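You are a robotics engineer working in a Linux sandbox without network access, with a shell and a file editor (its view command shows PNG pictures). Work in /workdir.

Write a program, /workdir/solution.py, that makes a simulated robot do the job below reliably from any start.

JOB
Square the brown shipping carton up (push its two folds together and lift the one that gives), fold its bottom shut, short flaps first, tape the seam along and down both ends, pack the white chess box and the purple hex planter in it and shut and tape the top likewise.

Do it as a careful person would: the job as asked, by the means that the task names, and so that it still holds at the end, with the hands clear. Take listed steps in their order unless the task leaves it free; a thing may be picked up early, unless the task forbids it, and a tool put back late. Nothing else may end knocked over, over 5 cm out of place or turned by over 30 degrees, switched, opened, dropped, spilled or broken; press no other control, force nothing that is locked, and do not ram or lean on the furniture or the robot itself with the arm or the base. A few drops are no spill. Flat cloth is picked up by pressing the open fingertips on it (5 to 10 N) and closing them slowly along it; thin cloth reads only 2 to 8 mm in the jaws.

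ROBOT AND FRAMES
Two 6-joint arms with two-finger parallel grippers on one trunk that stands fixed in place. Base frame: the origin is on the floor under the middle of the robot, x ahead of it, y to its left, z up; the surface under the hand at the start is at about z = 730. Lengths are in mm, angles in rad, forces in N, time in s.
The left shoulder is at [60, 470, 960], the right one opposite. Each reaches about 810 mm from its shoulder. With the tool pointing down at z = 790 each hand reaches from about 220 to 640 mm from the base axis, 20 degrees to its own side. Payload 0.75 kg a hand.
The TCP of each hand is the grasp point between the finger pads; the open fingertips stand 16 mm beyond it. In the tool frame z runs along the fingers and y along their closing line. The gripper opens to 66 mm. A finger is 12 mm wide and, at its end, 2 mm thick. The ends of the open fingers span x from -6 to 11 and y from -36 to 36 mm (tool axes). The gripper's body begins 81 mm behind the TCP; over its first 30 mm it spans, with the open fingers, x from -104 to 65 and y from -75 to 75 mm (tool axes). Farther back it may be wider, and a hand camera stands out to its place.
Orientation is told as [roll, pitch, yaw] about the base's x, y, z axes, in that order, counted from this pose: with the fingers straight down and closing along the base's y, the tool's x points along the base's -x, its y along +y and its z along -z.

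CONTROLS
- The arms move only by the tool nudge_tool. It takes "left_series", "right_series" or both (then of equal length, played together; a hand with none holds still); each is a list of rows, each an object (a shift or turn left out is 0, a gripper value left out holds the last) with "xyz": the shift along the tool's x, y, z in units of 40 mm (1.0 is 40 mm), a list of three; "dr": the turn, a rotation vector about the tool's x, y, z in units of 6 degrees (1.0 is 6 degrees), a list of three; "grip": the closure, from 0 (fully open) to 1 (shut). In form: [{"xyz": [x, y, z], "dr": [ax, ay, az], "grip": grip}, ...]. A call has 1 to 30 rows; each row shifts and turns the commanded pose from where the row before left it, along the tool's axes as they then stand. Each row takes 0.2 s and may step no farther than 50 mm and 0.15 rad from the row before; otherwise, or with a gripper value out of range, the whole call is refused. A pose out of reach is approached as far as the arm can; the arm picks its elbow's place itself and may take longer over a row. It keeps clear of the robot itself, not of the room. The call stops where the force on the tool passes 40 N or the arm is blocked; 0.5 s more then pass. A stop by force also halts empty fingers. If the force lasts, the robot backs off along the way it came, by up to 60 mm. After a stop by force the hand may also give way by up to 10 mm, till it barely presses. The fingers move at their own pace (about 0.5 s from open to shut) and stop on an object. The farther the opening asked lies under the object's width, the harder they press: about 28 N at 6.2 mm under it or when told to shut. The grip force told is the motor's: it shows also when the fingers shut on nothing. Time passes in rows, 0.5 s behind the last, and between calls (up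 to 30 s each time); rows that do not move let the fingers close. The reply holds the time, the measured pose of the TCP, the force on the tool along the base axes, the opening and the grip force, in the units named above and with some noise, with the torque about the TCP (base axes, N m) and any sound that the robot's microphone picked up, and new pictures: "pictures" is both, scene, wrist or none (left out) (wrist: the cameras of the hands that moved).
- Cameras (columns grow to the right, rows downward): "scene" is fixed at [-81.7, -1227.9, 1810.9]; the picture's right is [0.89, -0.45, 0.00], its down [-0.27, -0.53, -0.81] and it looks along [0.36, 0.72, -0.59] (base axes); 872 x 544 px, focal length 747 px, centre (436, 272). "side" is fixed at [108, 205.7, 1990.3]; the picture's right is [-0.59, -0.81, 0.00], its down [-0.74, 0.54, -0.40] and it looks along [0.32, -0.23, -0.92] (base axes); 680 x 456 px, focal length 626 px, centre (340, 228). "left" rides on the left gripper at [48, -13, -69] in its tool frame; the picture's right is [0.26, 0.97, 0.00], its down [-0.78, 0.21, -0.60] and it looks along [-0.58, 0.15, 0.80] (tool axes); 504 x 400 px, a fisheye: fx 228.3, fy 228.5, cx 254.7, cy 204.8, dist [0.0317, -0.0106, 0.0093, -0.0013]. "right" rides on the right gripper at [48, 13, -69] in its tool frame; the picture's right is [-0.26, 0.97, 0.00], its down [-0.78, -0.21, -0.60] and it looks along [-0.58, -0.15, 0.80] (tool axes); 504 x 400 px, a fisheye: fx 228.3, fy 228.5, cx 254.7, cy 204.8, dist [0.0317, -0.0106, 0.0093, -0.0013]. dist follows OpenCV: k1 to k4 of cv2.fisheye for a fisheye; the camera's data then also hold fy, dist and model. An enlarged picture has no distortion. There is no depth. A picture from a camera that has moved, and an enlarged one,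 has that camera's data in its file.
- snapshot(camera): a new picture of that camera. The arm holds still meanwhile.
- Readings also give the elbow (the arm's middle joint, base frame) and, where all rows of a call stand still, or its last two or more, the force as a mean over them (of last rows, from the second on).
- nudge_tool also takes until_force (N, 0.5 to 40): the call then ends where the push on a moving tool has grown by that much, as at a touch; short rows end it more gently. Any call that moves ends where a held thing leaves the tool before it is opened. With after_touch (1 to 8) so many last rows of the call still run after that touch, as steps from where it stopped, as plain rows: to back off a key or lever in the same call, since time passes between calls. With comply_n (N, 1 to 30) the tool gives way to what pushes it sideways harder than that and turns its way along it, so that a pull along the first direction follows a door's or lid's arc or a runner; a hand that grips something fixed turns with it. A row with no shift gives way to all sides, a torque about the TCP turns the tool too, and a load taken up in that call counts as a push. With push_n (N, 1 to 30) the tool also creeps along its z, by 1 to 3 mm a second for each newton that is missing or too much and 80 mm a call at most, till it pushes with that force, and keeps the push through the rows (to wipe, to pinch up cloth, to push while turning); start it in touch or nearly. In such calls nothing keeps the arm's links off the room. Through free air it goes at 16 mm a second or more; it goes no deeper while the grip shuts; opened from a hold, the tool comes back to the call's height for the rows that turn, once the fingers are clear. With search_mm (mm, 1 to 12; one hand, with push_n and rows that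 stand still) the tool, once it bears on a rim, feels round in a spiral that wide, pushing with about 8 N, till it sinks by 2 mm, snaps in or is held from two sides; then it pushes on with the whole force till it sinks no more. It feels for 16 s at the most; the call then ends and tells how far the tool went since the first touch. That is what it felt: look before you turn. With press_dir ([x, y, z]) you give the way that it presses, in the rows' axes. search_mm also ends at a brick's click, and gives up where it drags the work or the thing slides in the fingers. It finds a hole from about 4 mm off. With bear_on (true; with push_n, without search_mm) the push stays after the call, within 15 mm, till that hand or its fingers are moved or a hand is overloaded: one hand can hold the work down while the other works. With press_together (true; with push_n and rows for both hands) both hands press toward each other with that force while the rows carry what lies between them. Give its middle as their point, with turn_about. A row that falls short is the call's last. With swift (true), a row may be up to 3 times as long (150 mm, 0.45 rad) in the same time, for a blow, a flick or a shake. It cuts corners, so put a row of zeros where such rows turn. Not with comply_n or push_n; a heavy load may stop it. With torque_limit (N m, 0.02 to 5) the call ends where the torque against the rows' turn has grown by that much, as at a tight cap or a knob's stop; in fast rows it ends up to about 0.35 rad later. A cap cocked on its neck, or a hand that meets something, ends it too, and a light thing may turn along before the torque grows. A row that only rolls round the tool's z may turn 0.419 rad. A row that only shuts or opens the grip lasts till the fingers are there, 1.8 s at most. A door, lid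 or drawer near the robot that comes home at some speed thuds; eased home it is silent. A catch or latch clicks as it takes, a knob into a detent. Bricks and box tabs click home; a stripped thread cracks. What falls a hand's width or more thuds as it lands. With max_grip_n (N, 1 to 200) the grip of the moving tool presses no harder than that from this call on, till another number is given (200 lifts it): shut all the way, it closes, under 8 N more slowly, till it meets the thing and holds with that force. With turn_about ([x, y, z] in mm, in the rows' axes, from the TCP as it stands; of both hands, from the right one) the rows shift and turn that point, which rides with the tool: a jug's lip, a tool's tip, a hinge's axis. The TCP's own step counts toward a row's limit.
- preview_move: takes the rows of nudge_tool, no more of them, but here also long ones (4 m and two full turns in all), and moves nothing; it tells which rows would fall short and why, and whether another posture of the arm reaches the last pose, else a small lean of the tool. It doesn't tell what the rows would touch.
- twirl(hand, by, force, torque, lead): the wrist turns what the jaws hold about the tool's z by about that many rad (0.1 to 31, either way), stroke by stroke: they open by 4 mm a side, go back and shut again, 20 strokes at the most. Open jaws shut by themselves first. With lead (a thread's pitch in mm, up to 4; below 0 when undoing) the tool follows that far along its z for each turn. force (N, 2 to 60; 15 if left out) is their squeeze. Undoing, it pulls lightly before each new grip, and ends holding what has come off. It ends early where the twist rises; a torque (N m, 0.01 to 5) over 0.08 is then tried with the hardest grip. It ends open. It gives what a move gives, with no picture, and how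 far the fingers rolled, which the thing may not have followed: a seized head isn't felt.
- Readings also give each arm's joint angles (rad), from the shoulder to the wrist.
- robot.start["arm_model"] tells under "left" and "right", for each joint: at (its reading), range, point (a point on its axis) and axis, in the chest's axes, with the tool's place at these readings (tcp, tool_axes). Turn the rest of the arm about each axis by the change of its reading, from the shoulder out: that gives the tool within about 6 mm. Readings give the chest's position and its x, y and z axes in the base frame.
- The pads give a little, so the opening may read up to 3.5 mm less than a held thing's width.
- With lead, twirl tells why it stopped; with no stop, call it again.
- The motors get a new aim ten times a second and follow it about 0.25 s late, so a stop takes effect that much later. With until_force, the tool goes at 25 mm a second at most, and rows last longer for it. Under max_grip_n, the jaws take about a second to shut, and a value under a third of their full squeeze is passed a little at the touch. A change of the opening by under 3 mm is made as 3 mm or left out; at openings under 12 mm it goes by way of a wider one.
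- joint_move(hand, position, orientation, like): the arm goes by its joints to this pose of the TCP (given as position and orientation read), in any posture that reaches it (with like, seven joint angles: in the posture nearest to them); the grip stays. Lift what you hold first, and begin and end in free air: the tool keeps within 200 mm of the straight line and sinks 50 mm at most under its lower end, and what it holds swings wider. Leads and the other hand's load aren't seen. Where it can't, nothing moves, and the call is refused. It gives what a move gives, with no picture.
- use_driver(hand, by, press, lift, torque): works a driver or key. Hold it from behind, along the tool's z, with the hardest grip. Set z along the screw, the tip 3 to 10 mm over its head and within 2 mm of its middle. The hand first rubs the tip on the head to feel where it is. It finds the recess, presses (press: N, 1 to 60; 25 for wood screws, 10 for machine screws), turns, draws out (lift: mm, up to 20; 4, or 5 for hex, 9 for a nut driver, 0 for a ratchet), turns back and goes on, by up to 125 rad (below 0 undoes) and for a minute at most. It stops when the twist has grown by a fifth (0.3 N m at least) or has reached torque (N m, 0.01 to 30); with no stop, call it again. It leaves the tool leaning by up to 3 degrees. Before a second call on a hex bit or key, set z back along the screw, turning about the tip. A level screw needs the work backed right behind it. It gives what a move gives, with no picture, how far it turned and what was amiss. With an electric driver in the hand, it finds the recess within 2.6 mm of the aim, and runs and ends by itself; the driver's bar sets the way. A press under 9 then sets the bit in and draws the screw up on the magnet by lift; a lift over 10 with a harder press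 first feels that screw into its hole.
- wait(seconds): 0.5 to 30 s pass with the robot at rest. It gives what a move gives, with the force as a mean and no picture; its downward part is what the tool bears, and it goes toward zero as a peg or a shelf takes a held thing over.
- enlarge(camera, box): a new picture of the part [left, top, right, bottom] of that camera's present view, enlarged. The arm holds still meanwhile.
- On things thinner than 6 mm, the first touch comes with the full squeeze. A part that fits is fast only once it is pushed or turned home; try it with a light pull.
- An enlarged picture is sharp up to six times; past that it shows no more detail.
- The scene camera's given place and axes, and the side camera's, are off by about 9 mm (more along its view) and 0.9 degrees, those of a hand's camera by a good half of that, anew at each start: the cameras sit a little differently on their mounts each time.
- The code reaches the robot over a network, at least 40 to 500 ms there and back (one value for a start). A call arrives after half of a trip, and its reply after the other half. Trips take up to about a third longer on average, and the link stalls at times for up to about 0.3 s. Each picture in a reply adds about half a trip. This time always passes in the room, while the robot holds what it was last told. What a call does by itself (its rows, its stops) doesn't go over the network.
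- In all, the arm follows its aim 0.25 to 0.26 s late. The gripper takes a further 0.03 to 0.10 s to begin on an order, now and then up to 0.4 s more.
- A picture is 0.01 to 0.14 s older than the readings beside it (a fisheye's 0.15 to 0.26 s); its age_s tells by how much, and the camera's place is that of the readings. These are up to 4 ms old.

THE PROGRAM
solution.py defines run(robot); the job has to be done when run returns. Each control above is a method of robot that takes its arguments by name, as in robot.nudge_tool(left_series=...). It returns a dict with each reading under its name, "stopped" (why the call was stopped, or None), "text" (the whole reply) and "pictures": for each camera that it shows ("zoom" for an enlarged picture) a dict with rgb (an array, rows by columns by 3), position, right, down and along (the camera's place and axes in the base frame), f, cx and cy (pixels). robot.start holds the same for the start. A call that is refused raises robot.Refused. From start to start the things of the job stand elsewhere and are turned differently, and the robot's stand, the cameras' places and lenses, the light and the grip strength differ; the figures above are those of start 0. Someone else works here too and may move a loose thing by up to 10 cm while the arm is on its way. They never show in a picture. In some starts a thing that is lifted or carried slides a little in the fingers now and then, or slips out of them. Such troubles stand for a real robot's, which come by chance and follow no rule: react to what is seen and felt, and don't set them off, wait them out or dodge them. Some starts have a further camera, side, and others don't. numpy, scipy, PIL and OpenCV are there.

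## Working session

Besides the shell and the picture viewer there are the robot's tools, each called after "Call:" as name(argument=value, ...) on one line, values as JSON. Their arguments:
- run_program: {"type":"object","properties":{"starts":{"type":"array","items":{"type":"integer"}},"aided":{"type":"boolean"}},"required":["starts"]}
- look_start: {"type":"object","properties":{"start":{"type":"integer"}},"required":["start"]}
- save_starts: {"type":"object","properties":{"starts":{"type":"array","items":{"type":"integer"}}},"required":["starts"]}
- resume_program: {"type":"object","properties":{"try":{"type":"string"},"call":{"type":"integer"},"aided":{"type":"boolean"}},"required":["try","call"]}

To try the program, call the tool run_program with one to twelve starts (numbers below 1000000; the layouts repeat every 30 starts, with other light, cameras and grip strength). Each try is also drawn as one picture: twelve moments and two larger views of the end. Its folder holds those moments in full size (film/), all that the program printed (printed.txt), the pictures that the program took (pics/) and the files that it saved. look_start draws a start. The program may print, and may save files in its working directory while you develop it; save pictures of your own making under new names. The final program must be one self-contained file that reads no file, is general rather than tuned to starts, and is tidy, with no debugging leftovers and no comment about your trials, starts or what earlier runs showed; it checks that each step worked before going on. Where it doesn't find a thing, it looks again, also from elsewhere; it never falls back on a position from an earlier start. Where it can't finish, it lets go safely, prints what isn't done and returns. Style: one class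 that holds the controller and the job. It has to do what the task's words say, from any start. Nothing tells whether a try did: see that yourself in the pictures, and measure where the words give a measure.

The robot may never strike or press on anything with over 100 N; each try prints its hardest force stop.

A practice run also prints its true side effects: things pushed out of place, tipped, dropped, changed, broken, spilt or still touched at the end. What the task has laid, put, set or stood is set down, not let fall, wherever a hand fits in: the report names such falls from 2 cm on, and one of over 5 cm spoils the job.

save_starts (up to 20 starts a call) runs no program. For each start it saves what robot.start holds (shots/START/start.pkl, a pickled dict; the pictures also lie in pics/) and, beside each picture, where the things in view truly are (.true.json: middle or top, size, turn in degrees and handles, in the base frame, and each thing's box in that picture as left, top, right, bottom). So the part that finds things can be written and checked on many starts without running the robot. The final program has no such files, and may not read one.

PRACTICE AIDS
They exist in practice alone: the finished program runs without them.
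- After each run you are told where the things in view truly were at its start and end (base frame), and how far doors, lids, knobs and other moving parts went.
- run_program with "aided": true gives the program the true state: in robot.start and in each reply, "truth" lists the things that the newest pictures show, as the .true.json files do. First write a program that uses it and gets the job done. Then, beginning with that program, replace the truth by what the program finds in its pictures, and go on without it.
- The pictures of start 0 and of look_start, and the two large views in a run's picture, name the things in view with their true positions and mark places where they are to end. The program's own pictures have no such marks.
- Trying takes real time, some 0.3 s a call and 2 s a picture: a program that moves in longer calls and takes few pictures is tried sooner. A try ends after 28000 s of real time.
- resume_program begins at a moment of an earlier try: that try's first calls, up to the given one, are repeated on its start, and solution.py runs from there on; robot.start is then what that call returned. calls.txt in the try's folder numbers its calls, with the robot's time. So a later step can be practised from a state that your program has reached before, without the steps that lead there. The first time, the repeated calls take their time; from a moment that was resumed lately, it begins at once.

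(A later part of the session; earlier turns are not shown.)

```bash
cd /workdir; cat src/60_flaps.py src/85_pack.py src/90_job.py src/99_tail.py
```

```text
    # ------------------------------------------------------------------ the flaps

    def upper_end(self):
        return int(self.carton.R[2, 1] > 0)

    def rim(self):
        """The middle of the standing carton's rim, and the ways along its seam (to the left) and across it."""
        along = self.carton.R[:, 0] * np.sign(self.carton.R[:, 0] @ toward(125))
        return self.carton.p + Z * 50.5, along, np.cross(along, Z)

    def folded(self, walls, angle):
        """The carton with the upper flaps on these walls at an angle."""
        flaps = self.carton.flaps.copy()
        flaps[self.upper_end(), walls] = angle
        return self.carton._replace(flaps=flaps)

    def see_standing(self, hand="right", walls=()):
        """Updates the standing carton's place and squareness, and measures how far the flaps on these walls are folded."""
        near = unit((self.SHOULDER[hand] - self.carton.p) * LEVEL)
        views = self.see_carton(hand, [Z + 0.7 * turn(Z, bearing) @ near for bearing in (-40, 50)], 290, angle=2)
        for wall in walls:
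            guesses = [self.folded(wall, angle) for angle in (5, 25, 45, 65, 88)]
            doubt = 0.01 + 8 * (guesses[0].flaps != guesses[1].flaps)
            found = [self.fit_carton(views, guess, flaps=doubt, reaches=(10, 6, 4, 3)) for guess in guesses]
            log("   flap", wall, [(round(f.carton.flaps[self.upper_end(), wall]), int(f.score)) for f in found])
            self.note_carton(max(found, key=lambda found: found.score).carton)
        return self.carton.flaps[self.upper_end()]

    def fold(self, wall, path):
        """Runs a finger's back over a flap's edge and follows it inward.

        The path gives that finger's tip: how far inward of and above the crease, its tilt, the grip's closure,
        and the force with which it presses down so that the carton doesn't slide.
        """
        middle, out, _, half = self.hinges(self.carton)[wall]
        crease = middle + Z * half - out * self.PLY / 2

        def way(inward, height, tilt, grip, press, side, skew):
            ahead = turn(Z, skew) @ out
            along, across = ahead * sin(tilt) - Z * cos(tilt), -ahead * cos(tilt) - Z * sin(tilt)
            return self.at_tip(crease - out * inward + Z * height - across * 33 * (1 - grip), frame(along, side * across),
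                               grip, -Z * press)

        lean = self.FLAP * sin(min(self.carton.flaps[self.upper_end(), wall], 70))
        path = list(dropwhile(lambda step: step[0] < lean - 46, path))
        path.insert(0, (path[0][0] - 3, path[0][1] + 9, path[0][2], 0, 0))
        skews = (0,) if wall < 2 else range(-45, 46, 15)
        ways = self.choose("right", [(abs(skew) / 3, [way(*step, side, skew) for step in path])
                                     for side in (1, -1) for skew in skews])
        self.travel("right", ways[0]._replace(p=ways[0].p + Z * 25))
        self.move(right=ways[0], step=15)
        self.settle("right")
        self.move(right=ways[1:], step=10)
        self.probe(f"folded {wall}")

    def fold_short_flap(self, wall):
        """Folds a short flap in and pinches it against its wall, so that it springs back no farther than level."""
        self.fold(wall, [(-39, 60, 45, 0, 9), (-28, 55, 45, 0, 8), (-8, 47, 45, 0, 4),
                         (16, 38, 45, 0, 3), (36, 22, 38, 0, 2), (45, 5, 22, 0, 2), (40, -10, 8, 0, 2), (32, -22, 0, 0, 2),
                         (20, -22, 0, 0.45, 0), (8, -22, 0, 0.75, 0), (7, -22, 0, 0.8, 0)])
        self.grip("right", 0.5)
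        self.move(right=self.shifted("right", Z * 125))
        self.note_carton(self.folded(wall, 88))

    def fold_long_flap(self, wall):
        self.fold(wall, [(-39, 60, 46, 0, 15), (-28, 55, 46, 0, 14), (-8, 47, 46, 0, 8),
                         (14, 38, 45, 0, 6), (30, 24, 35, 0, 6), (43, 11, 25, 0, 6), (48, 2, 18, 0, 7)])
        inward = -self.hinges(self.carton)[wall][1]
        self.move(right=[self.shifted("right", by) for by in (Z * 28 - inward * 4, Z * 75 - inward * 18)], step=20)
        self.note_carton(self.folded(wall, 43))

    def fold_flaps(self):
        """Folds the short flaps level, then the long ones as far as they stay."""
        _, along, across = self.rim()
        outward = [hinge[1] for hinge in self.hinges(self.carton)]
        order = sorted((0, 1), key=lambda wall: -outward[wall] @ along) + sorted((2, 3), key=lambda wall: outward[wall] @ across)
        for wall in order:
            fold, enough = (self.fold_short_flap, 72) if wall < 2 else (self.fold_long_flap, 34)
            for _ in range(5):
                if self.carton.flaps[self.upper_end(), wall] > enough:
                    break
                self.place_carton(12, 42)
                fold(wall)
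                self.see_standing("right", [wall])
            else:
                raise Unfinished("a flap doesn't stay folded")

    # ------------------------------------------------------------------ packing

    def packing_grips(self, name):
        """Grips at a thing's top that leave room for the hand, which has to lean to get between the flaps."""
        yaws, offset, height, tilt = (((0, 180), -38, 43, 5) if name == "chess box" else (range(0, 360, 60), 4, 42, 22))
        return [Way(turn(Z, yaw) @ vec(offset, 0, height), turn(Z, yaw) @ turn(Y, tilt) @ turn(Z, 180) @ DOWN) for yaw in yaws]

    def far_side(self):
        """The way from the carton's middle to the long wall that lies away from the left arm."""
        across = self.rim()[2]
        return across * np.sign(across @ (self.carton.p - self.SHOULDER["left"]))

    def dip(self, from_wall, height, along=0):
        """The left hand's pose over the carton's floor, with its camera side low, this far from the far wall."""
        far = self.far_side()
        return Way(self.carton.p * LEVEL + far * (self.WIDTH / 2 - from_wall) + self.rim()[1] * along + Z * (TABLE + height),
                   frame(far * sin(22) - Z * cos(22), np.cross(Z, far)))

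    def see_packed(self, name, guess):
        """Notes where a thing lies in the carton; tells whether the pictures show it there."""
        views = []
        for side in (Z, Z + 0.25 * self.rim()[1], Z - 0.25 * self.rim()[1]):
            views.append(self.peek("left", self.carton.p, side, 230))
            self.note_carton(self.fit_carton(views, self.carton).carton)
            cameras = [self.camera(view.hand, view.q) for view in views]

            def stage(x):
                parts = [part._replace(tint=self.PALE) if part.tint is self.WHITE else part
                         for part in self.placed(name, guess.p + x[:3], turn(Z, x[3]) @ guess.R)]
                return [(camera, parts + hiding(self.things["carton"])) for camera in cameras]

            found = self.fit(views, stage, np.zeros(4), vec(10, 10, 3, 8), (16, 12, 8, 5, 3))
            log("packed", found.share, found.count, found.x)
            if found.share > 0.5 and found.count > 10:
                self.places[name] = Way(guess.p + found.x[:3], turn(Z, found.x[3]) @ guess.R)
                return True
        return False

    def lift_to_pack(self, name):
        """Takes a thing by its top, in the grip that needs the least turning on the way into the carton."""
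        camera_side = heading(-self.far_side())
        grips = [(abs(wrap(heading(self.places[name].R @ grip.R[:, 0]) - camera_side)), grip) for grip in self.packing_grips(name)]
        grip, lifted = self.take(name, "left", grips,
                                 lambda place, grip: [(0, [self.holding(Way(place.p + Z * 50, place.R), grip)])])
        self.move(left=lifted, step=15)
        return grip

    def pack(self, name, floor):
        """Sets a thing down in the middle of the carton, where the short flaps will pass it."""
        self.find(name, "left")
        try:
            grip = self.lift_to_pack(name)
        except Unfinished:
            log("ASIDE", name)
            self.set_aside(name)
            grip = self.lift_to_pack(name)
        self.item(name, "lifted")
        self.travel("left", self.dip(60, 275), 25)
        view = self.look("left")
        self.note_carton(self.fit_carton([view], self.carton).carton)
        seen = self.see_held(name, "left", view, grip, (4, 1.5, 3, 3, 8, 4))
        log("held", self.last.share, self.last.count, self.last.x)
        grip = seen or grip
        R = self.dip(0, 0).R @ grip.R.T
        corners = self.corners(name, -R @ grip.p, R)
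        reach, along = corners @ self.far_side(), -corners.mean(0) @ self.rim()[1]
        from_wall, height = max(reach.max() + 2, 38), max(floor - TABLE - corners[:, 2].min() - 1, 74)
        self.move(left=self.dip(from_wall + 6, 262, along), step=15)
        self.settle("left", 1.5)
        self.item(name, "above")
        self.move(left=[self.dip(from_wall + 6, 185, along), self.dip(from_wall, 148, along)], step=12)
        self.settle("left", 1.5)
        self.item(name, "in")
        self.move(left=self.dip(from_wall, height + 12, along), step=10)
        self.settle("left", 2.5, Z[None])
        self.item(name, "low")
        self.move(left=self.dip(from_wall, height, along), step=4)
        self.item(name, "down")
        p, hand = self.pose("left")
        self.emptied("left")
        self.grip("left", 0)
        self.item(name, "open")
        self.move(left=self.shifted("left", Z * 130), step=20)
        guess = Way((p - hand @ grip.R.T @ grip.p) * LEVEL + Z * floor, turn(Z, heading(hand @ grip.R[0])))
        self.item(name, "left")
        if not self.see_packed(name, guess):
            raise Unfinished(f"the {name} isn't where it was put")

    def pack_things(self):
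        """Lays the chess box across the carton's floor and stands the planter on it."""
        for name, floor in (("chess box", TABLE + 4), ("planter", TABLE + 42)):
            for _ in range(4):
                with suppress(Slipped):
                    self.pack(name, floor)
                    break
            else:
                raise Unfinished(f"the {name} keeps slipping")
            self.mark(name)
        self.park("left")
        self.see_standing()

    def place_carton(self, askew=4, astray=14):
        """Drags the carton by a flap that stands up to where the gun reaches all of its seam."""
        for _ in range(6):
            by, off = wrap(self.WORK_HEADING - heading(self.carton.R[:, 0]), 180), (self.WORK_PLACE - self.carton.p) * LEVEL
            end = self.upper_end()
            flaps = [(flap, angle) for flap, angle in zip(self.panels(self.carton)[1 + end::3], self.carton.flaps[end]) if angle < 55]
            if not flaps or abs(by) < askew and norm(off) < astray:
                return
            plans, askew, astray = [], 4, 14
            for (flap, angle), side, tilt, turned in product(flaps, (1, -1), (-15, 0, 15), {by, wrap(by + 180) if abs(by) > 60 else by}):
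                _, reach, face = flap.R.T
                spot, R = flap.p + reach * (0.8 * angle - 12) - self.carton.p, turn(face, tilt) @ frame(-reach, side * face)
                drag = [Way(self.carton.p + off * share + turn(Z, turned * share) @ spot + Z * 3, turn(Z, turned * share) @ R)
                        for share in np.linspace(0, 1, 7)]
                plans.append((abs(tilt) + abs(turned) / 10 - flap.body.half[0] / 2.5 + 2 * angle,
                              [Way(drag[0].p + reach * 90, R, 0.3 + angle / 150), Way(drag[0].p - Z * 3, R), *drag]))
            above, pinch, *drag = self.choose("right", plans)
            self.travel("right", above)
            self.settle("right")
            self.move(right=pinch, step=15)
            self.grip("right", 1)
            self.probe("pinched")
            self.move(right=drag, step=10)
            self.probe("dragged")
            self.move(right=self.shifted("right", -Z * 3))
            self.grip("right", above.grip)
            turned = drag[-1].R @ pinch.R.T
            self.move(right=self.shifted("right", turned @ (above.p - pinch.p)))
            self.note_carton(self.carton._replace(p=self.carton.p + off, R=turned @ self.carton.R))
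            self.see_standing("right", [wall for wall in (2, 3) if self.carton.flaps[end, wall] > 12])
        raise Unfinished("the carton can't be brought to its place")

    # ------------------------------------------------------------------ the job

    def lay_out(self):
        self.clear_table()
        self.travel("left", Way(vec(400, 150, 920), DOWN))
        self.see_flat()
        self.arrange_flat()

    def withdraw(self):
        """Sets down what the hands still hold, and takes them away from the work."""
        for hand in ("right", "left"):
            with suppress(Unfinished, Slipped, self.robot.Refused):
                self.put_back(hand)
                self.let_go(hand)
            with suppress(Unfinished, Slipped, self.robot.Refused):
                self.park(hand)

    def run(self):
        steps = (("finding the things", self.take_stock), ("laying the flat out", self.lay_out),
                 ("squaring the carton", self.square), ("standing it up", self.stand_up),
                 ("shutting and taping its bottom", self.seal), ("turning it over", self.flip),
                 ("packing it", self.pack_things), ("turning it to the gun", self.place_carton),
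                 ("shutting and taping its top", self.seal))
        for index, (name, step) in enumerate(steps):
            if index < self.first: continue
            try:
                step()
            except (Unfinished, Slipped, self.robot.Refused) as trouble:
                log(traceback.format_exc()[-500:], getattr(self, "lastfit", ""))
                print(f"Not done: {', '.join(name for name, _ in steps[index:])} ({trouble}).")
                return self.withdraw()
            self.mark(f"step{index}")
        for hand in HANDS:
            self.park(hand)
        print("The carton is packed, shut and taped.")

def run(robot):
    CartonPacker(robot).run()
```

```bash
cd /workdir; cat src/70_tape.py
```

```text
    # ------------------------------------------------------------------ the tape

    END = LENGTH / 2 + PLY
    # The stretches of the tape: the roller's station for each piece that sticks, its last, the gun's pitch, and its force.
    STRETCHES = ((-END - vec(48, 33, 16), -END - 15, -55, 2.6), (17.5 * np.arange(12) - 103, 95, 10, 6.5),
                 (END + vec(10, 30, 47), END + 52, 62, 2.6))
    # For each pass over a stretch: how far ahead of its stations and how far beside the seam the roller aims.
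    PASSES = ((0, 0), (-5, 0), (0, 8), (0, -8))

    OPEN = vec(490, -570, TABLE)
    NOSE, STOP = vec(112, -26.4, 0), 55  # the gun swivels in the fingers till its handle meets the hand, at this tilt

    def rearing(self, place, grip, angles):
        """The hand's poses while it holds the gun's handle up by these angles and the nose stays where it lies."""
        way, nose = self.holding(place, grip), place.p + place.R @ self.NOSE
        return [Way(nose + turn(place.R[:, 1], angle) @ (way.p - nose), way.R) for angle in angles]

    def gun_grips(self):
        return [(3 * abs(skew) + 1.5 * (40 - tilt), Way(vec(-78, -26.4, 27), turn(Z, skew) @ turn(Y, -tilt) @ DOWN @ turn(Z, 180)))
                for skew in range(-12, 13, 2) for tilt in range(8, 41, 4)]

    def lifting(self, place, grip):
        """The hand's poses from the gun lying in a place to its nose hanging clear of the table."""
        ways = self.rearing(place, grip, np.linspace(0, self.STOP + 4 - np.degrees(np.arcsin(grip.R[0, 2])), 4))
        return ways + [Way(ways[-1].p + Z * 60, ways[-1].R)]

    def take_gun(self):
        """Lifts the gun in a light grip, so that its handle swivels up against the hand, and then holds it fast."""
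        for _ in range(4):
            self.find("tape gun", "right")
            grip, (*rising, above) = self.take("tape gun", "right", self.gun_grips(),
                                               lambda place, grip: [(0, self.lifting(place, grip))])
            self.gun_home = self.gun_home or self.places["tape gun"]
            self.in_hand(grip)
            self.move(right=rising, step=8)
            self.grip("right", 1)
            self.move(right=above, step=15)
            self.see_gun()
            if self.gun_sits():
                return
            self.put_gun()
        raise Unfinished("the tape gun doesn't sit in the hand")

    def gun_sits(self):
        return self.gun.p[2] < 35 and 38 < self.swivel < self.STOP + 4

    def put_gun(self):
        """Lays the gun down, nose first, where it was found."""
        plans = [(cost, self.lifting(self.gun_home, grip)[::-1]) for cost, grip in self.gun_grips()]
        above, *sinking, down = self.choose("right", plans, ("tape gun", "table", "back of the table"))
        self.travel("right", above, 25)
        self.move(right=[*sinking, Way(down.p - Z * 3, down.R)], step=8)
        self.note("tape gun", *self.gun_home[:2])
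        self.let_go("right")

    def right_gun(self):
        """Lets an overturned gun hang from its handle's end, and lays it down on its plate near its place."""
        end = vec(-168, -26.4, 28)
        grips = [(abs(tilt) + 3 * abs(skew) + side / 6, Way(end, turn(Z, skew) @ turn(Y, tilt) @ turn(Z, side)))
                 for side in (0, 180) for skew in range(-12, 13, 4) for tilt in range(-30, 41, 10)]

        def hoisting(place, grip):
            way = self.holding(place, grip)
            inward = (self.SHOULDER["right"] + X * 380 - way.p) * LEVEL
            for share in (0.3, 0.6, 0.9):
                yield 20 * share, [Way(way.p + Z * 170, way.R), Way(way.p + Z * 330 + inward * share, way.R)]

        grip, ways = self.take("tape gun", "right", grips, hoisting)
        self.move(right=ways, step=15)
        self.probe("hanging")
        spot, side, plans = vec(540, self.gun_home.p[1] - 20, TABLE), turn(Z, 180 * (grip.R[1, 1] < 0)), []
        for yaw, tilt in product(range(-40, 11, 10), range(30, 81, 10)):
            arc = [way.p for way in self.rearing(Way(spot, turn(Z, yaw)), Way(end, DOWN), range(75, -1, -15))]
            plans.append((abs(tilt - 50) + abs(yaw + 10),
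                          [Way(p, turn(Z, yaw) @ turn(Y, -lean) @ DOWN @ side)
                           for p, lean in zip([arc[0] + Z * 65] * 2 + arc, (tilt - 30, *np.linspace(tilt, 15, 7)))]))
        first, *ways = self.choose("right", plans)
        self.move(right=first, by_joints=True, step=20)
        self.probe("over")
        self.move(right=ways, step=12)
        self.probe("laid")
        self.note("tape gun", spot, turn(Z, heading(ways[-1].R[:, 2])))
        self.let_go("right")

    def fetch_gun(self):
        """Carries the fallen gun into the open, its nose away from the robot; one on its edge is tipped toward its plate."""
        R = self.places["tape gun"].R
        nose, on_edge = unit(R[:, 0] * LEVEL), abs(R[2, 2]) < 0.5
        point, line, width = ((vec(-92, -26.4, 28), R[:, 1], None) if not on_edge else
                              (vec(-168, -26.4, 28), R[:, 2], 28) if R[2, 0] < -0.4 else (Z * 27 + R[2] * 38, R[:, 2], 52))
        grips = [(abs(tilt - 20) + 3 * abs(skew) + 4 * abs(lean),
                  Way(point, R.T @ turn(Z, skew) @ turn(nose, lean) @ frame(nose * sin(tilt) - Z * cos(tilt), side * line)))
                 for side in (1, -1) for tilt in range(-40, 41, 10)
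                 for skew, lean in ((0, 0), (-6, 0), (6, 0), (0, -12), (0, 12), (0, -24), (0, 24))]
        tipped = turn(np.cross(R[:, 2], Z), 45) @ R if on_edge else R
        ends = {yaw: self.lying("tape gun", self.OPEN + toward(yaw) * 35, turn(Z, yaw - heading(nose)) @ tipped)
                for yaw in range(-180, 180, 30)}

        def carrying(place, grip):
            inward = X * min(600 - self.holding(place, grip).p[0], 0)
            for yaw, end in ends.items():
                yield abs(yaw) / 2, [self.holding(Way(at.p + by, at.R), grip)
                                     for at, by in ((place, Z * 150 + inward), (end, Z * 150), (end, 0))]

        grip, (lifted, above, down) = self.take("tape gun", "right", grips, carrying, width)
        self.grip("right", 1)
        self.move(right=lifted, step=12)
        self.probe("hanging")
        self.travel("right", above, 25)
        self.move(right=down, step=10)
        self.probe("laid")
        self.note("tape gun", *self.lying("tape gun", self.OPEN, down.R @ grip.R.T)[:2])
        self.let_go("right")

    def restore_gun(self):
        """Sees that the gun lies in its place, and brings it back there if it has slipped out of the hand."""
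        handy = True
        for _ in range(12):
            try:
                self.find("tape gun", "right")
                p, R = self.places["tape gun"][:2]
                if norm(p - self.gun_home.p) < 30 and norm(twist(R.T @ self.gun_home.R)) < 0.3:
                    self.gun_fallen = False
                    return
                crowded = self.corners("tape gun", p, R)[:, 0].min() < 270 or norm((p - self.carton.p)[:2]) < 330
                if crowded or abs(R[2, 2]) < 0.5 or not handy:
                    handy = True
                    self.fetch_gun()
                elif R[2, 2] < 0:
                    self.right_gun()
                else:
                    self.take_gun()
                    self.put_gun()
            except (Unfinished, Slipped) as trouble:
                handy = isinstance(trouble, Slipped)
                self.put_back("right")
        raise Unfinished("the tape gun can't be laid back")

    def in_hand(self, grip, free=True):
        """Notes how the gun lies in the right hand; while it hangs free, the hand's tilt is to follow its swivel."""
        self.gun = grip
        self.bear("tape gun", "right", grip)
        self.point["right"], self.load["right"] = (self.ROLLER - grip.p) @ grip.R, ((Z * 29 - grip.p) @ grip.R, 1)
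        if free:
            self.swivel = np.degrees(np.arctan2(grip.R[0, 2], -grip.R[2, 2]))

    def see_gun(self, free=True):
        turns = ((0, 0), (-12, 0), (12, 0), (0, 7), (0, -7))[:5 if free else 1]
        self.in_hand(self.see_held("tape gun", "right", self.look("right"), self.gun, (6, 1.5, 4, 4, 10, 5), turns)
                     or self.gun, free)

    def track_carton(self):
        """Follows the carton, which gives a little, by the camera or the fingertips of the hand that holds it."""
        if self.pinned is not None:
            self.note_carton(self.carton._replace(p=self.pinned + self.tip("left") * LEVEL))
            return
        found = self.fit_carton([self.look("left")], self.carton, reaches=(40, 32, 24, 16, 10, 6, 4))
        self.note_carton(found.carton if found.share > 0.66 and found.count > 25 else self.carton)

    def on_seam(self, s):
        """The point of the seam that lies s from its middle, and the way outward; past the ends, s runs down the walls."""
        middle, along, _ = self.rim()
        down = max(abs(s) - self.END, 0)
        return middle + along * np.clip(s, -self.END, self.END) + Z * (self.PLY - down), along * np.sign(s) if down else Z

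    def station(self, s, pitch, force=0, gap=0, aside=0):
        """The right hand's pose with the roller on the seam; pitch is how far the gun's nose points back along it."""
        (point, out), (_, along, across) = self.on_seam(s), self.rim()
        for reachable in np.minimum(pitch, (62, 58, 54, 50)):
            nose, back = -Z * cos(reachable) - along * sin(reachable), Z * sin(reachable) - along * cos(reachable)
            R = frame(across * cos(self.swivel) + nose * sin(self.swivel), -back)
            way = Way(point + across * aside + out * (self.ROLLER_RADIUS + gap) - R @ self.point["right"], R, None, -out * force)
            if self.margin("right", [way]) > 0.1:
                break
        return way

    def hover(self, *stations):
        """Takes the roller through stations (s, pitch, gap) that lie off the card."""
        self.trim["right"] = np.zeros(3)
        self.move(right=[self.station(s, pitch, 0, gap) for s, pitch, gap in stations], step=12)

    def touch_down(self, s, pitch, force, aside):
        """Presses the roller on a station; gives the force that is felt just before the touch."""
        self.see_gun()
        self.track_carton()
        self.move(right=self.station(s, pitch, 0, 20, aside), step=12)
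        self.settle("right")
        self.move(right=self.station(s, pitch, 0, 12, aside), step=5)
        self.settle("right", axes=self.rim()[2][None])
        self.sounds, idle = [], self.felt("right")
        self.move(right=self.station(s, pitch, 0, -4, aside), step=5)
        self.trim["right"] += self.rim()[2] * force * (abs(s) < self.END)
        self.roller("touch")
        self.roll(s, pitch, force, aside, idle)
        if norm(np.cross(self.lag("right"), self.on_seam(s)[1])) > 4:
            self.roll(s, pitch, force, aside, idle)
        self.sounds = ["rip"][:self.rips()]
        return idle

    def roll(self, s, pitch, force, aside, idle):
        """Rolls on to a station, and corrects track and force from there on; tells whether the roller is on the card."""
        way = self.station(s, pitch, force, -4, aside)
        if not self.move(right=way, step=5):
            return False
        self.see_gun(free=False)
        inward, lag = unit(way.push), self.lag("right")
        amend = lag - inward * (lag @ inward)
        if abs(s) > self.END:
            slopes = self.leverage("right", self.true_angles("right"), self.point["right"]) @ inward
            amend += inward * 700 * (self.STIFFNESS @ slopes ** 2) * (force - (self.felt("right") - idle) @ inward)
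        self.trim["right"] = np.clip(self.trim["right"] + 0.6 * amend, -25, 25)
        self.roller(f"{s:.0f}")
        return lag @ inward > -10 and norm(lag) < 20

    def rips(self):
        """How often tape has been heard coming off the roll: once for each short stretch that sticks."""
        return sum(sound.count("rip") for sound in self.sounds)

    def hold_flaps(self, force):
        """Presses both long flaps level, with one finger on each; the fingers close as the flaps' edges near each other."""
        middle, along, across = self.rim()
        path = ((78, 0, 0), (52, 0, 0), (40, 0.03, 0.3), (32, 0.27, 0.5), (22, 0.44, 0.7), (11, 0.54, 0.85), (3, 0.56, 1))
        above, near, *pressing = self.choose("left", [
            (0, [self.at_tip(middle + along * 50 + Z * height, R, closure, -Z * force * share) for height, closure, share in path])
            for R in (frame(-along * sin(37) - Z * cos(37), side * across) for side in (1, -1)) if R[2, 0] < 0])
        self.travel("left", above)
        self.move(left=near, step=15)
        self.settle("left", 1.5)
        self.move(left=pressing, step=6)
        self.probe("held")
        self.pinned = None
        self.note_carton(self.folded([2, 3], 88))

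    def hold_side(self):
        """Presses on the carton beside the seam, out of the gun's way."""
        middle, along, across = self.rim()
        spot, ahead = middle + along * 65 + across * 54 + Z * self.PLY, -0.46 * along - 0.89 * across
        above, near, touching, pressing = self.choose("left", [
            (0, [self.at_tip(spot + Z * height, frame(ahead * sin(58) - Z * cos(58), side * np.cross(Z, ahead)), 1, -Z * force)
                 for height, force in ((60, 0), (18, 0), (-1, 0), (-1, 12))]) for side in (1, -1)])
        self.move(left=[self.shifted("left", by) for by in (Z * 10, Z * 50 + along * 50)], step=15)
        self.travel("left", above)
        self.move(left=near, step=15)
        self.settle("left")
        self.move(left=touching, step=8)
        self.pinned = self.carton.p - self.tip("left") * LEVEL + ahead * 5
        self.move(left=pressing, step=8)
        self.track_carton()

    def cut(self, s):
        """Tips the gun's blade into the tape till that snaps."""
        for pitch in (50, 42, 36, 30, 24):
            if not any("snap" in sound for sound in self.sounds):
                self.move(right=self.station(s, pitch, 2.5), step=8)
        self.hover((s, 35, 25))

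    def lay(self, stations, limit, pitch, force):
        """Rolls over a stretch, pressing harder and creeping on where no tape is heard; the left hand makes way in time."""
        for ahead, aside in self.PASSES:
            self.hover((stations[0] + ahead, pitch, 22))
            idle = self.touch_down(stations[0] + ahead, pitch, force, aside)
            for count, s in enumerate(stations + ahead, 1):
                if self.pinned is None and s > -5:
                    self.hold_side()
                for harder, creep in ((1, 0), (1, 3), (1.2, 5), (1.4, 7), (1.6, 8)):
                    rolling = self.roll(min(s + creep, limit), pitch, force * harder, aside, idle)
                    if self.rips() >= count or not rolling:
                        break
                if not rolling or self.rips() < count - 1:
                    break
            if self.rips() >= len(stations):
                return self.cut(s) if s > self.END else self.hover((s, pitch, 22))
            self.hover((s, pitch, 22))

    def run_tape(self):
        """Tapes up one end, along the seam and down the other end."""
        first, seam, last = self.STRETCHES
        _, along, across = self.rim()
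        near = [(pitch, self.station(-125, pitch, 0, gap)) for pitch, gap in ((-45, 70), (-45, 50), (-30, 60), (-20, 60))]
        self.travel("right", self.choose("right", [
            (pitch - lean, [Way(way.p + Z * 10 - across * 3.4 * lean, turn(along, lean) @ way.R)])
            for pitch, way in near for lean in (35, 25, 15, 0)])[0], 25)
        self.see_gun()
        if not self.gun_sits():
            return
        self.hover((-125, -45, 45))
        self.lay(*first)
        self.hover((-109, -45, 22), (-108, -25, 22))
        self.lay(*seam)
        if self.pinned is not None:
            self.hover((90, 10, 22), (108, 40, 22), (109, 50, 22))
            self.lay(*last)
            self.hover((109, 35, 40), (100, 25, 70))

    def tape(self):
        """Takes the gun, does as much of the taping as can be done, and lays the gun back."""
        self.take_gun()
        self.mark("gun")
        try:
            self.run_tape()
        except Unfinished:
            log("TAPE", traceback.format_exc()[-90:])
            with suppress(Unfinished):
                self.move(right=self.shifted("right", -self.goal["right"].R[:, 2] * 40), step=12)
        self.put_gun()

    def is_taped(self):
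        """Whether the hands' cameras see the tape's colour, against the card beside it, all along the seam and its ends."""
        middle, along, across = self.rim()
        views = []
        for hand, end in zip(HANDS, (along, -along)):
            views += [self.peek(hand, middle + end * 70 - Z * 15, Z + end * lean, 240) for lean in (0.3, 1.2)]
            self.park(hand)
        self.note_carton(self.fit_carton(views, self.carton, reaches=(36, 24, 16, 10, 6, 4, 3)).carton)
        shown = []
        for s in (*(-self.END - vec(45, 29, 13)), *(17.5 * np.arange(12) - 96.25), *(self.END + vec(13, 29, 45))):
            point, out = self.on_seam(s)
            points, best = point + across * vec(-8, 0, 8, -48, 48)[:, None], -1.0
            for view in views:
                pixels, weights = self.sighting(view, points)
                if weights.all() and unit(self.camera(view.hand, view.q)[0] - point) @ out > 0.3:
                    orange = self.pick(view.colour, pixels) @ vec(1, 0, -1)
                    best = max(best, orange[:3].mean() - orange[3:].max())
            shown.append(best)
        log("   tape", np.round(shown, 1))
        return min(shown) > 0.15

    def seal(self):
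        """Shuts and tapes the end of the carton that is up."""
        for force in (19, 22, 22, 22, 24, 24):
            self.fold_flaps()
            self.place_carton(5.5, 30)
            self.fold_flaps()
            self.mark("folded")
            self.park("right")
            self.see_standing("left")
            self.hold_flaps(force)
            self.see_standing("right")
            with suppress(Slipped):
                self.tape()
            self.move(left=[self.shifted("left", Z * z) for z in (10, 80)], step=20)
            taped = self.is_taped()
            if taped:
                self.note_carton(self.folded([0, 1, 2, 3], 90))
            else:
                self.see_standing("right", [2, 3, 2])
            self.restore_gun()
            if taped:
                return
            self.see_standing()
        raise Unfinished("the tape doesn't hold the flaps shut")
```

```bash
cd /workdir; cat src/30_survey.py src/40_carry.py src/80_flip.py
```

```text
    # ------------------------------------------------------------------ the survey

    # Joint angles from which the hands look at the table; they differ enough to tell each joint's error.
    SURVEY = {"left": ((0.96, 0.35, 1.45, -0.64, 1.35, -1.7), (0.86, 0.92, 0.8, -0.08, 0.64, -2.09),
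                       (1.3, 0.97, 0.86, -1.24, 0.52, -2.5), (1.27, 0.4, 1.76, -1.21, 0.99, -0.37),
                       (1.27, 0.48, 1.44, 0.44, 0.75, 0.81), (0.75, 0.97, 0.7, 0.83, 1.63, 0.13),
                       (0.61, 0.78, 1.24, 1.18, 1.41, -0.17)),
              "right": ((0.72, 0.89, 0.81, -0.12, 1.36, 2.46), (1.21, 0.01, 2.11, -0.23, 1.37, 0.42),
                        (0.98, 0.11, 2.55, -2.64, 0.78, -1.41), (1.06, 0.84, 1.16, -1.08, 1.62, -1.55),
                        (0.08, 0, 2.31, -0.38, 0.43, -1.54), (-0.02, 0, 2.03, -0.74, 0.66, -2.12),
                        (-0.13, 0.54, 1.63, 0.82, 1.87, -0.18))}
    ERROR_SPREAD = vec(0.02, 0.02, 0.02, 0.05, 0.05, 0.035, 7, 7, 7, 0.01, 0.01, 0.01)
    FLAT_MIDDLE = TABLE + 6.3

    def park(self, hand):
        self.travel(hand, Way(self.SHOULDER[hand] + vec(270, 0, 90), DOWN, 0))

    def survey(self):
        views = []
        self.park("right")
        for hand in HANDS:
            for q in self.SURVEY[hand]:
                if self.clearance(hand, q + self.errors[hand][:6]) > 0:
                    self.travel(hand, Way(*self.forward(hand, q + self.errors[hand][:6]), 0))
                    views.append(self.look(hand))
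            self.park(hand)
        return views

    def flat(self, x, y, yaw):
        return Carton(vec(x, y, self.FLAT_MIDDLE), turn(Z, yaw), 2.0, np.zeros((2, 4)))

    def face_slots(self, views, place):
        """Turns a flat's place by half a turn where its dark slots lie on the other side of its middle."""
        flat = self.flat(*place)
        slots = vec([[(side * 35 + x, y, 5) for x in range(-6, 7) for y in (-105, -90, -75, -60, 60, 75, 90, 105)]
                     for side in (-1, 1)])
        depth = np.zeros(2)
        for view in views:
            colours, seen = self.colours([view], flat.p + slots @ flat.R.T)
            light, seen = colours.mean(-1).reshape(2, 13, 8), seen.reshape(2, 13, 8).all(1)
            depth += ((light.max(1) - light.min(1)) * seen).sum(1)
        return place + vec(0, 0, 180 * (depth[1] > depth[0]))

    def calibrate(self, views):
        """Finds the errors of the joints' readings and of the cameras' mounts, and where the flat lies."""
        own = []
        for hand in HANDS:
            taken = [view for view in views if view.hand == hand]
            mean = SimpleNamespace(**vars(taken[0]))
            mean.colour = np.log(np.mean([np.exp(view.colour) for view in taken], 0))
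            self.mask(mean, hand_hides=False)
            own.append(mean)
            self.errors[hand][6:] = self.fit(
                [mean], lambda x: [(self.mount(hand, x), self.fingers(mean.width, self.FINGER))], np.zeros(6),
                self.ERROR_SPREAD[6:], (32, 24, 16, 10, 6, 4)).x
            for view in taken:
                self.mask(view)
            self.learn_tone(hand, taken)

        def stage(x):
            errors, panels = {"left": x[:12], "right": x[12:24]}, self.panels(self.flat(*x[24:]))
            return ([(self.camera(view.hand, view.q, errors[view.hand]), panels) for view in views]
                    + [(self.mount(view.hand, errors[view.hand][6:]), self.fingers(view.width, self.FINGER))
                       for view in own])

        places = self.spot("carton", views)
        if not places:
            raise Unfinished("the flat carton isn't to be seen")
        place = places[0]
        for reaches, slack in (((48, 40, 32, 24, 16, 10, 6), vec([1] * 6 + [0.1] * 6)), ((8, 6, 4, 3, 3), 1)):
            spread = np.concatenate([self.ERROR_SPREAD * slack, self.ERROR_SPREAD * slack, (40, 40, 15)])
            found = self.fit(views + own, stage, np.concatenate([*self.errors.values(), place]), spread, reaches)
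            self.errors = {"left": found.x[:12], "right": found.x[12:24]}
            place = self.face_slots(views, found.x[24:])
        for hand in HANDS:
            self.goal[hand] = Way(*self.pose(hand))
        return self.flat(*place), found

    def take_stock(self):
        """Looks the table over, calibrates the arms and finds the things."""
        self.anchor()
        self.things = {"back of the table": [Part(block(300, 540, height), vec(x, -215, TABLE + height / 2), np.eye(3), None)
                                             for x, height in ((785, 90), (840, 280))],
                       "unseen things": [Part(block(900, 1800, 60), vec(450, 0, TABLE + 30), np.eye(3), None)]}
        for _ in range(3):
            views = self.survey()
            flat, found = self.calibrate(views)
            if found.share > 0.8 and found.shares.min() > 0.55:
                break
        else:
            raise Unfinished("the pictures of the flat carton don't agree")
        self.note_carton(flat)
        for name in self.SHAPES:
            if not self.locate(name, views):
                self.find(name, HANDS[name == "tape gun"])
        del self.things["unseen things"]

    # ------------------------------------------------------------------ taking and carrying

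    # The opening at which the fingers hold each thing, and how hard they may press it.
    HOLDS = {"chess box": (51, 18), "planter": (47, 12), "tape gun": (22, 16)}

    @staticmethod
    def holding(place, grip):
        """The hand's pose for a thing in this place; grip is that pose in the thing's axes."""
        return Way(place.p + place.R @ grip.p, place.R @ grip.R)

    def take(self, name, hand, grips, ahead, width=None):
        """Grasps a thing by the best (cost, grip); ahead gives the (cost, poses) that may follow for a place and a grip."""
        for _ in range(6):
            place = self.places[name]
            plans = []
            for cost, grip in grips:
                way = self.holding(place, grip)
                plans += [(cost + more, [Way(way.p - way.R[:, 2] * 55, way.R, 0), way, *later])
                          for more, later in ahead(place, grip)]
            above, way, *later = self.choose(hand, plans, (name, "table", "back of the table"))
            grip = Way((way.p - place.p) @ place.R, place.R.T @ way.R)
            self.travel(hand, above)
            if not self.locate(name, [self.look(hand)], place.p, known=True):
                self.find(name, hand)
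                continue
            now = self.holding(self.places[name], grip)
            if norm(now.p - way.p) > 15 or norm(twist(now.R.T @ way.R)) > 0.15:
                continue
            self.move(**{hand: Way(now.p - now.R[:, 2] * 36, now.R)})
            self.settle(hand)
            if self.move(**{hand: now}, step=12):
                self.grip(hand, 1, self.HOLDS[name][1])
                if abs(self.width(hand) - (width or self.HOLDS[name][0])) < 8:
                    self.bear(name, hand, grip)
                    self.grasps[name], moved = grip, now.p - way.p
                    return grip, [Way(pose.p + moved, pose.R) for pose in later]
            self.let_go(hand)
            self.find(name, hand)
        raise Unfinished(f"the {name} can't be grasped")

    def bear(self, name, hand, grip):
        """Notes that a thing now rides with a hand."""
        self.things.pop(name, None)
        self.carried[hand] = name
        balls = []
        for part in (part for part in self.SHAPES[name] if part.tint is not None):
            half = part.body.half
            radius, count = np.sort(half)[1] + 3, int(np.ceil(half.max() / np.sort(half)[1]))
            along = part.R[:, half.argmax()] * max(half.max() - radius * 0.7, 0)
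            balls += [(*((part.p + along * share - grip.p) @ grip.R), radius)
                      for share in (np.linspace(-1, 1, count) if count > 1 else [0])]
        self.held[hand] = vec(balls)

    def see_held(self, name, hand, view, grip, spread, turns=((0, 0),)):
        """How a thing lies in a hand, where it swivels, twists and slides; None if the picture doesn't show it."""
        camera = self.mount(hand, self.errors[hand][6:])

        def made(x):
            return Way(grip.p + x[:3], spin(np.radians(x[3:])) @ grip.R)

        def stage(x):
            p, R = made(x)[:2]
            return [(camera, self.placed(name, -p @ R, R.T))]

        found = max((self.fit([view], stage, vec(0, 0, 0, 0, *turned), vec(spread), (32, 24, 16, 10, 6, 4, 3))
                     for turned in turns), key=lambda found: found.count)
        self.last = found
        return made(found.x) if found.share > 0.45 else None

    def emptied(self, hand):
        self.carried[hand], self.held[hand], self.load[hand], self.point[hand] = None, np.zeros((0, 4)), None, self.FINGERTIP

    def check_hands(self):
        """Raises Slipped where the fingers have shut on the thing that they were carrying."""
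        for hand, name in self.carried.items():
            if name and self.width(hand) < self.HOLDS[name][0] - 12:
                self.note(name, self.pose(hand)[0] * LEVEL + Z * TABLE, turn(Z, heading(self.places[name].R[:, 0])))
                self.gun_fallen |= name == "tape gun"
                self.emptied(hand)
                log("SLIP", name, self.pose(hand)[0], self.reading["clock"])
                raise Slipped(f"the {name} has slipped out of the {hand} hand")

    def let_go(self, hand, back=55):
        self.emptied(hand)
        self.grip(hand, 0)
        self.move(**{hand: self.shifted(hand, -self.goal[hand].R[:, 2] * back)}, step=20)

    def put_back(self, hand):
        """Sets what a hand still carries down where it was taken."""
        name = self.carried[hand]
        if name:
            way = self.holding(self.places[name], self.grasps[name])
            with suppress(Slipped):
                self.travel(hand, Way(way.p + Z * 110, way.R), 25)
                self.move(**{hand: way}, step=8)
                self.note(name, *self.places[name][:2])
                self.let_go(hand)

    def clear_table(self):
        """Moves the two things that are to be packed to either side of the room that the hands need."""
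        names = sorted(("chess box", "planter"), key=lambda name: self.places[name].p[0])
        self.spots = dict(zip(names, (vec(290, 195, TABLE), vec(510, 195, TABLE))))
        if norm(self.places[names[1]].p - self.spots[names[0]]) < norm(self.places[names[0]].p - self.spots[names[1]]):
            names.reverse()
        for name in names:
            self.set_aside(name)

    def set_aside(self, name):
        """Brings a thing to its spot, where the left hand can take it for packing."""
        spot, other = self.spots[name], self.places["planter" if name == "chess box" else "chess box"].p
        for _ in range(6):
            place = self.places[name]
            if norm(place.p - spot) < 25 and (name == "planter" or abs(place.R[0, 0]) < 0.3):
                return
            try:
                self.shift(name, "left", spot, other)
            except Unfinished:
                self.park("left")
                self.shift(name, "right", spot, other)
                self.park("right")
        raise Unfinished(f"the {name} can't be moved aside")

    def shift(self, name, hand, spot, obstacle):
        """Carries a thing to a spot close above the table; where that is out of reach, a little toward the middle."""
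        yaws, offsets = ((0, 180), (0, -30, 30)) if name == "chess box" else (range(0, 360, 60), (0,))
        grips = [(abs(tilt) + 3 * abs(lean) + abs(offset) / 2,
                  Way(vec(offset, 0, 29 + abs(lean) / 3), turn(Z, yaw) @ turn(Y, tilt) @ turn(X, lean) @ DOWN))
                 for yaw in yaws for offset in offsets for tilt in range(-48, 49, 12) for lean in range(-20, 21, 10)]

        def ahead(place, grip):
            across = wrap(90 - heading(place.R[:, 0]), 180)
            turns = (across, across - 180 * np.sign(across)) if name == "chess box" else (0, -40, 40)
            nearer = place.p + 70 * unit(vec(400, 130, TABLE) - place.p)
            for cost, end, by in [(abs(by) / 10, spot, by) for by in turns] + [(300, nearer, 0)]:
                line = place.p + (end - place.p) * np.linspace(0, 1, 7)[:, None]
                lift = Z * (48 if np.linalg.norm(line[1:] - obstacle, axis=1).min() < 95 else 16)
                places = [*(Way(p + lift, turn(Z, by * k / 6) @ place.R) for k, p in enumerate(line)),
                          Way(end + Z, turn(Z, by) @ place.R)]
                yield cost, [self.holding(later, grip) for later in places]

        grip, ways = self.take(name, hand, grips, ahead)
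        with suppress(Slipped):
            if self.move(**{hand: ways[:-1]}, step=25):
                self.move(**{hand: ways[-1]}, step=10)
        p, R = self.pose(hand)
        self.note(name, (p - R @ grip.R.T @ grip.p) * LEVEL + Z * TABLE, turn(Z, heading(R @ grip.R[0])))
        self.let_go(hand)
        if not self.locate(name, [self.look(hand)], self.places[name].p):
            self.find(name, hand)

    # ------------------------------------------------------------------ turning the carton over

    PACK_PLACE = vec(380, 0, 0)
    DIAGONAL = np.degrees(np.arctan2(WIDTH + 2 * PLY, LENGTH + 2 * PLY))

    def clasp(self, middle, azimuth, roll, force=0, back=0, tilt=23):
        """The open hands astride two opposite corners, rolled about the level diagonal between these (90 to -90)."""
        up = -np.cross(toward(azimuth), Z) * cos(roll) + Z * sin(roll)
        reach = np.hypot(self.LENGTH, self.WIDTH) / 2 + 5.5 - 33 * sin(2 * self.DIAGONAL) + back
        tilt, ways = tilt * sin(roll), {}
        for hand, ahead in zip(HANDS, (-toward(azimuth), toward(azimuth))):
            across = np.cross(ahead, up)
            R = frame(ahead * cos(tilt) - up * sin(tilt), across)
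            edge = vec(2.5 + 8.5 * np.clip(tilt / 9, -1, 1), 0, 16)
            ways[hand] = Way(middle - ahead * reach + across * 33 * cos(2 * self.DIAGONAL) - R @ edge, R, 0, ahead * force)
        return ways

    def move_both(self, poses, step):
        return self.move(**{hand: [pose[hand] for pose in poses] for hand in HANDS}, step=step)

    def flip(self, force=11):
        """Clasps the carton between both hands, lifts it, turns it bottom down and sets it down."""
        self.see_standing()
        self.park("right")
        rim, along, _ = self.rim()
        middle, azimuth = rim - Z * 58, heading(along) - self.DIAGONAL
        for hand in HANDS:
            self.travel(hand, self.clasp(middle + Z * 25, azimuth, 90, back=70, tilt=28)[hand])
        self.move(**self.clasp(middle, azimuth, 90, back=14), step=20)
        for hand in HANDS:
            self.settle(hand)
        self.probe("near")
        self.move(**self.clasp(middle, azimuth, 90), step=6)
        self.probe("touch")
        self.move(**self.clasp(middle, azimuth, 90, force), step=6)
        self.probe("squeezed")
        lifted, end = middle + Z * 25, self.PACK_PLACE + Z * (middle[2] + 25)
        self.move_both([self.clasp(lifted + (end - lifted) * share, azimuth + (90 - azimuth) * share, 90, force)
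                        for share in np.linspace(0, 1, 5)], 15)
        self.probe("carried")
        for rolls in np.split(np.arange(82.5, -91, -7.5), 4):
            self.move_both([self.clasp(self.PACK_PLACE + Z * (TABLE + 25 + max(115 * sin(roll), -68 * sin(roll)) + 122 * cos(roll)),
                                       90, roll, force) for roll in rolls], 25)
            self.probe(f"rolled {rolls[-1]}")
        low = self.PACK_PLACE + Z * (TABLE + 70)
        self.move(**self.clasp(low - Z * 3, 90, -90, force), step=6)
        self.probe("down")
        self.move_both([self.clasp(low, 90, -90, back=back) for back in (0, 45)], 8)
        self.move(**self.clasp(low + Z * 60, 90, -90, back=90, tilt=30))
        self.probe("clear")
        M = turn(Y, 180) @ turn(Z, 90 - azimuth)
        self.note_carton(self.rested(self.carton._replace(p=self.PACK_PLACE, R=M @ self.carton.R)))
        self.park("right")
        self.see_standing("left")
```

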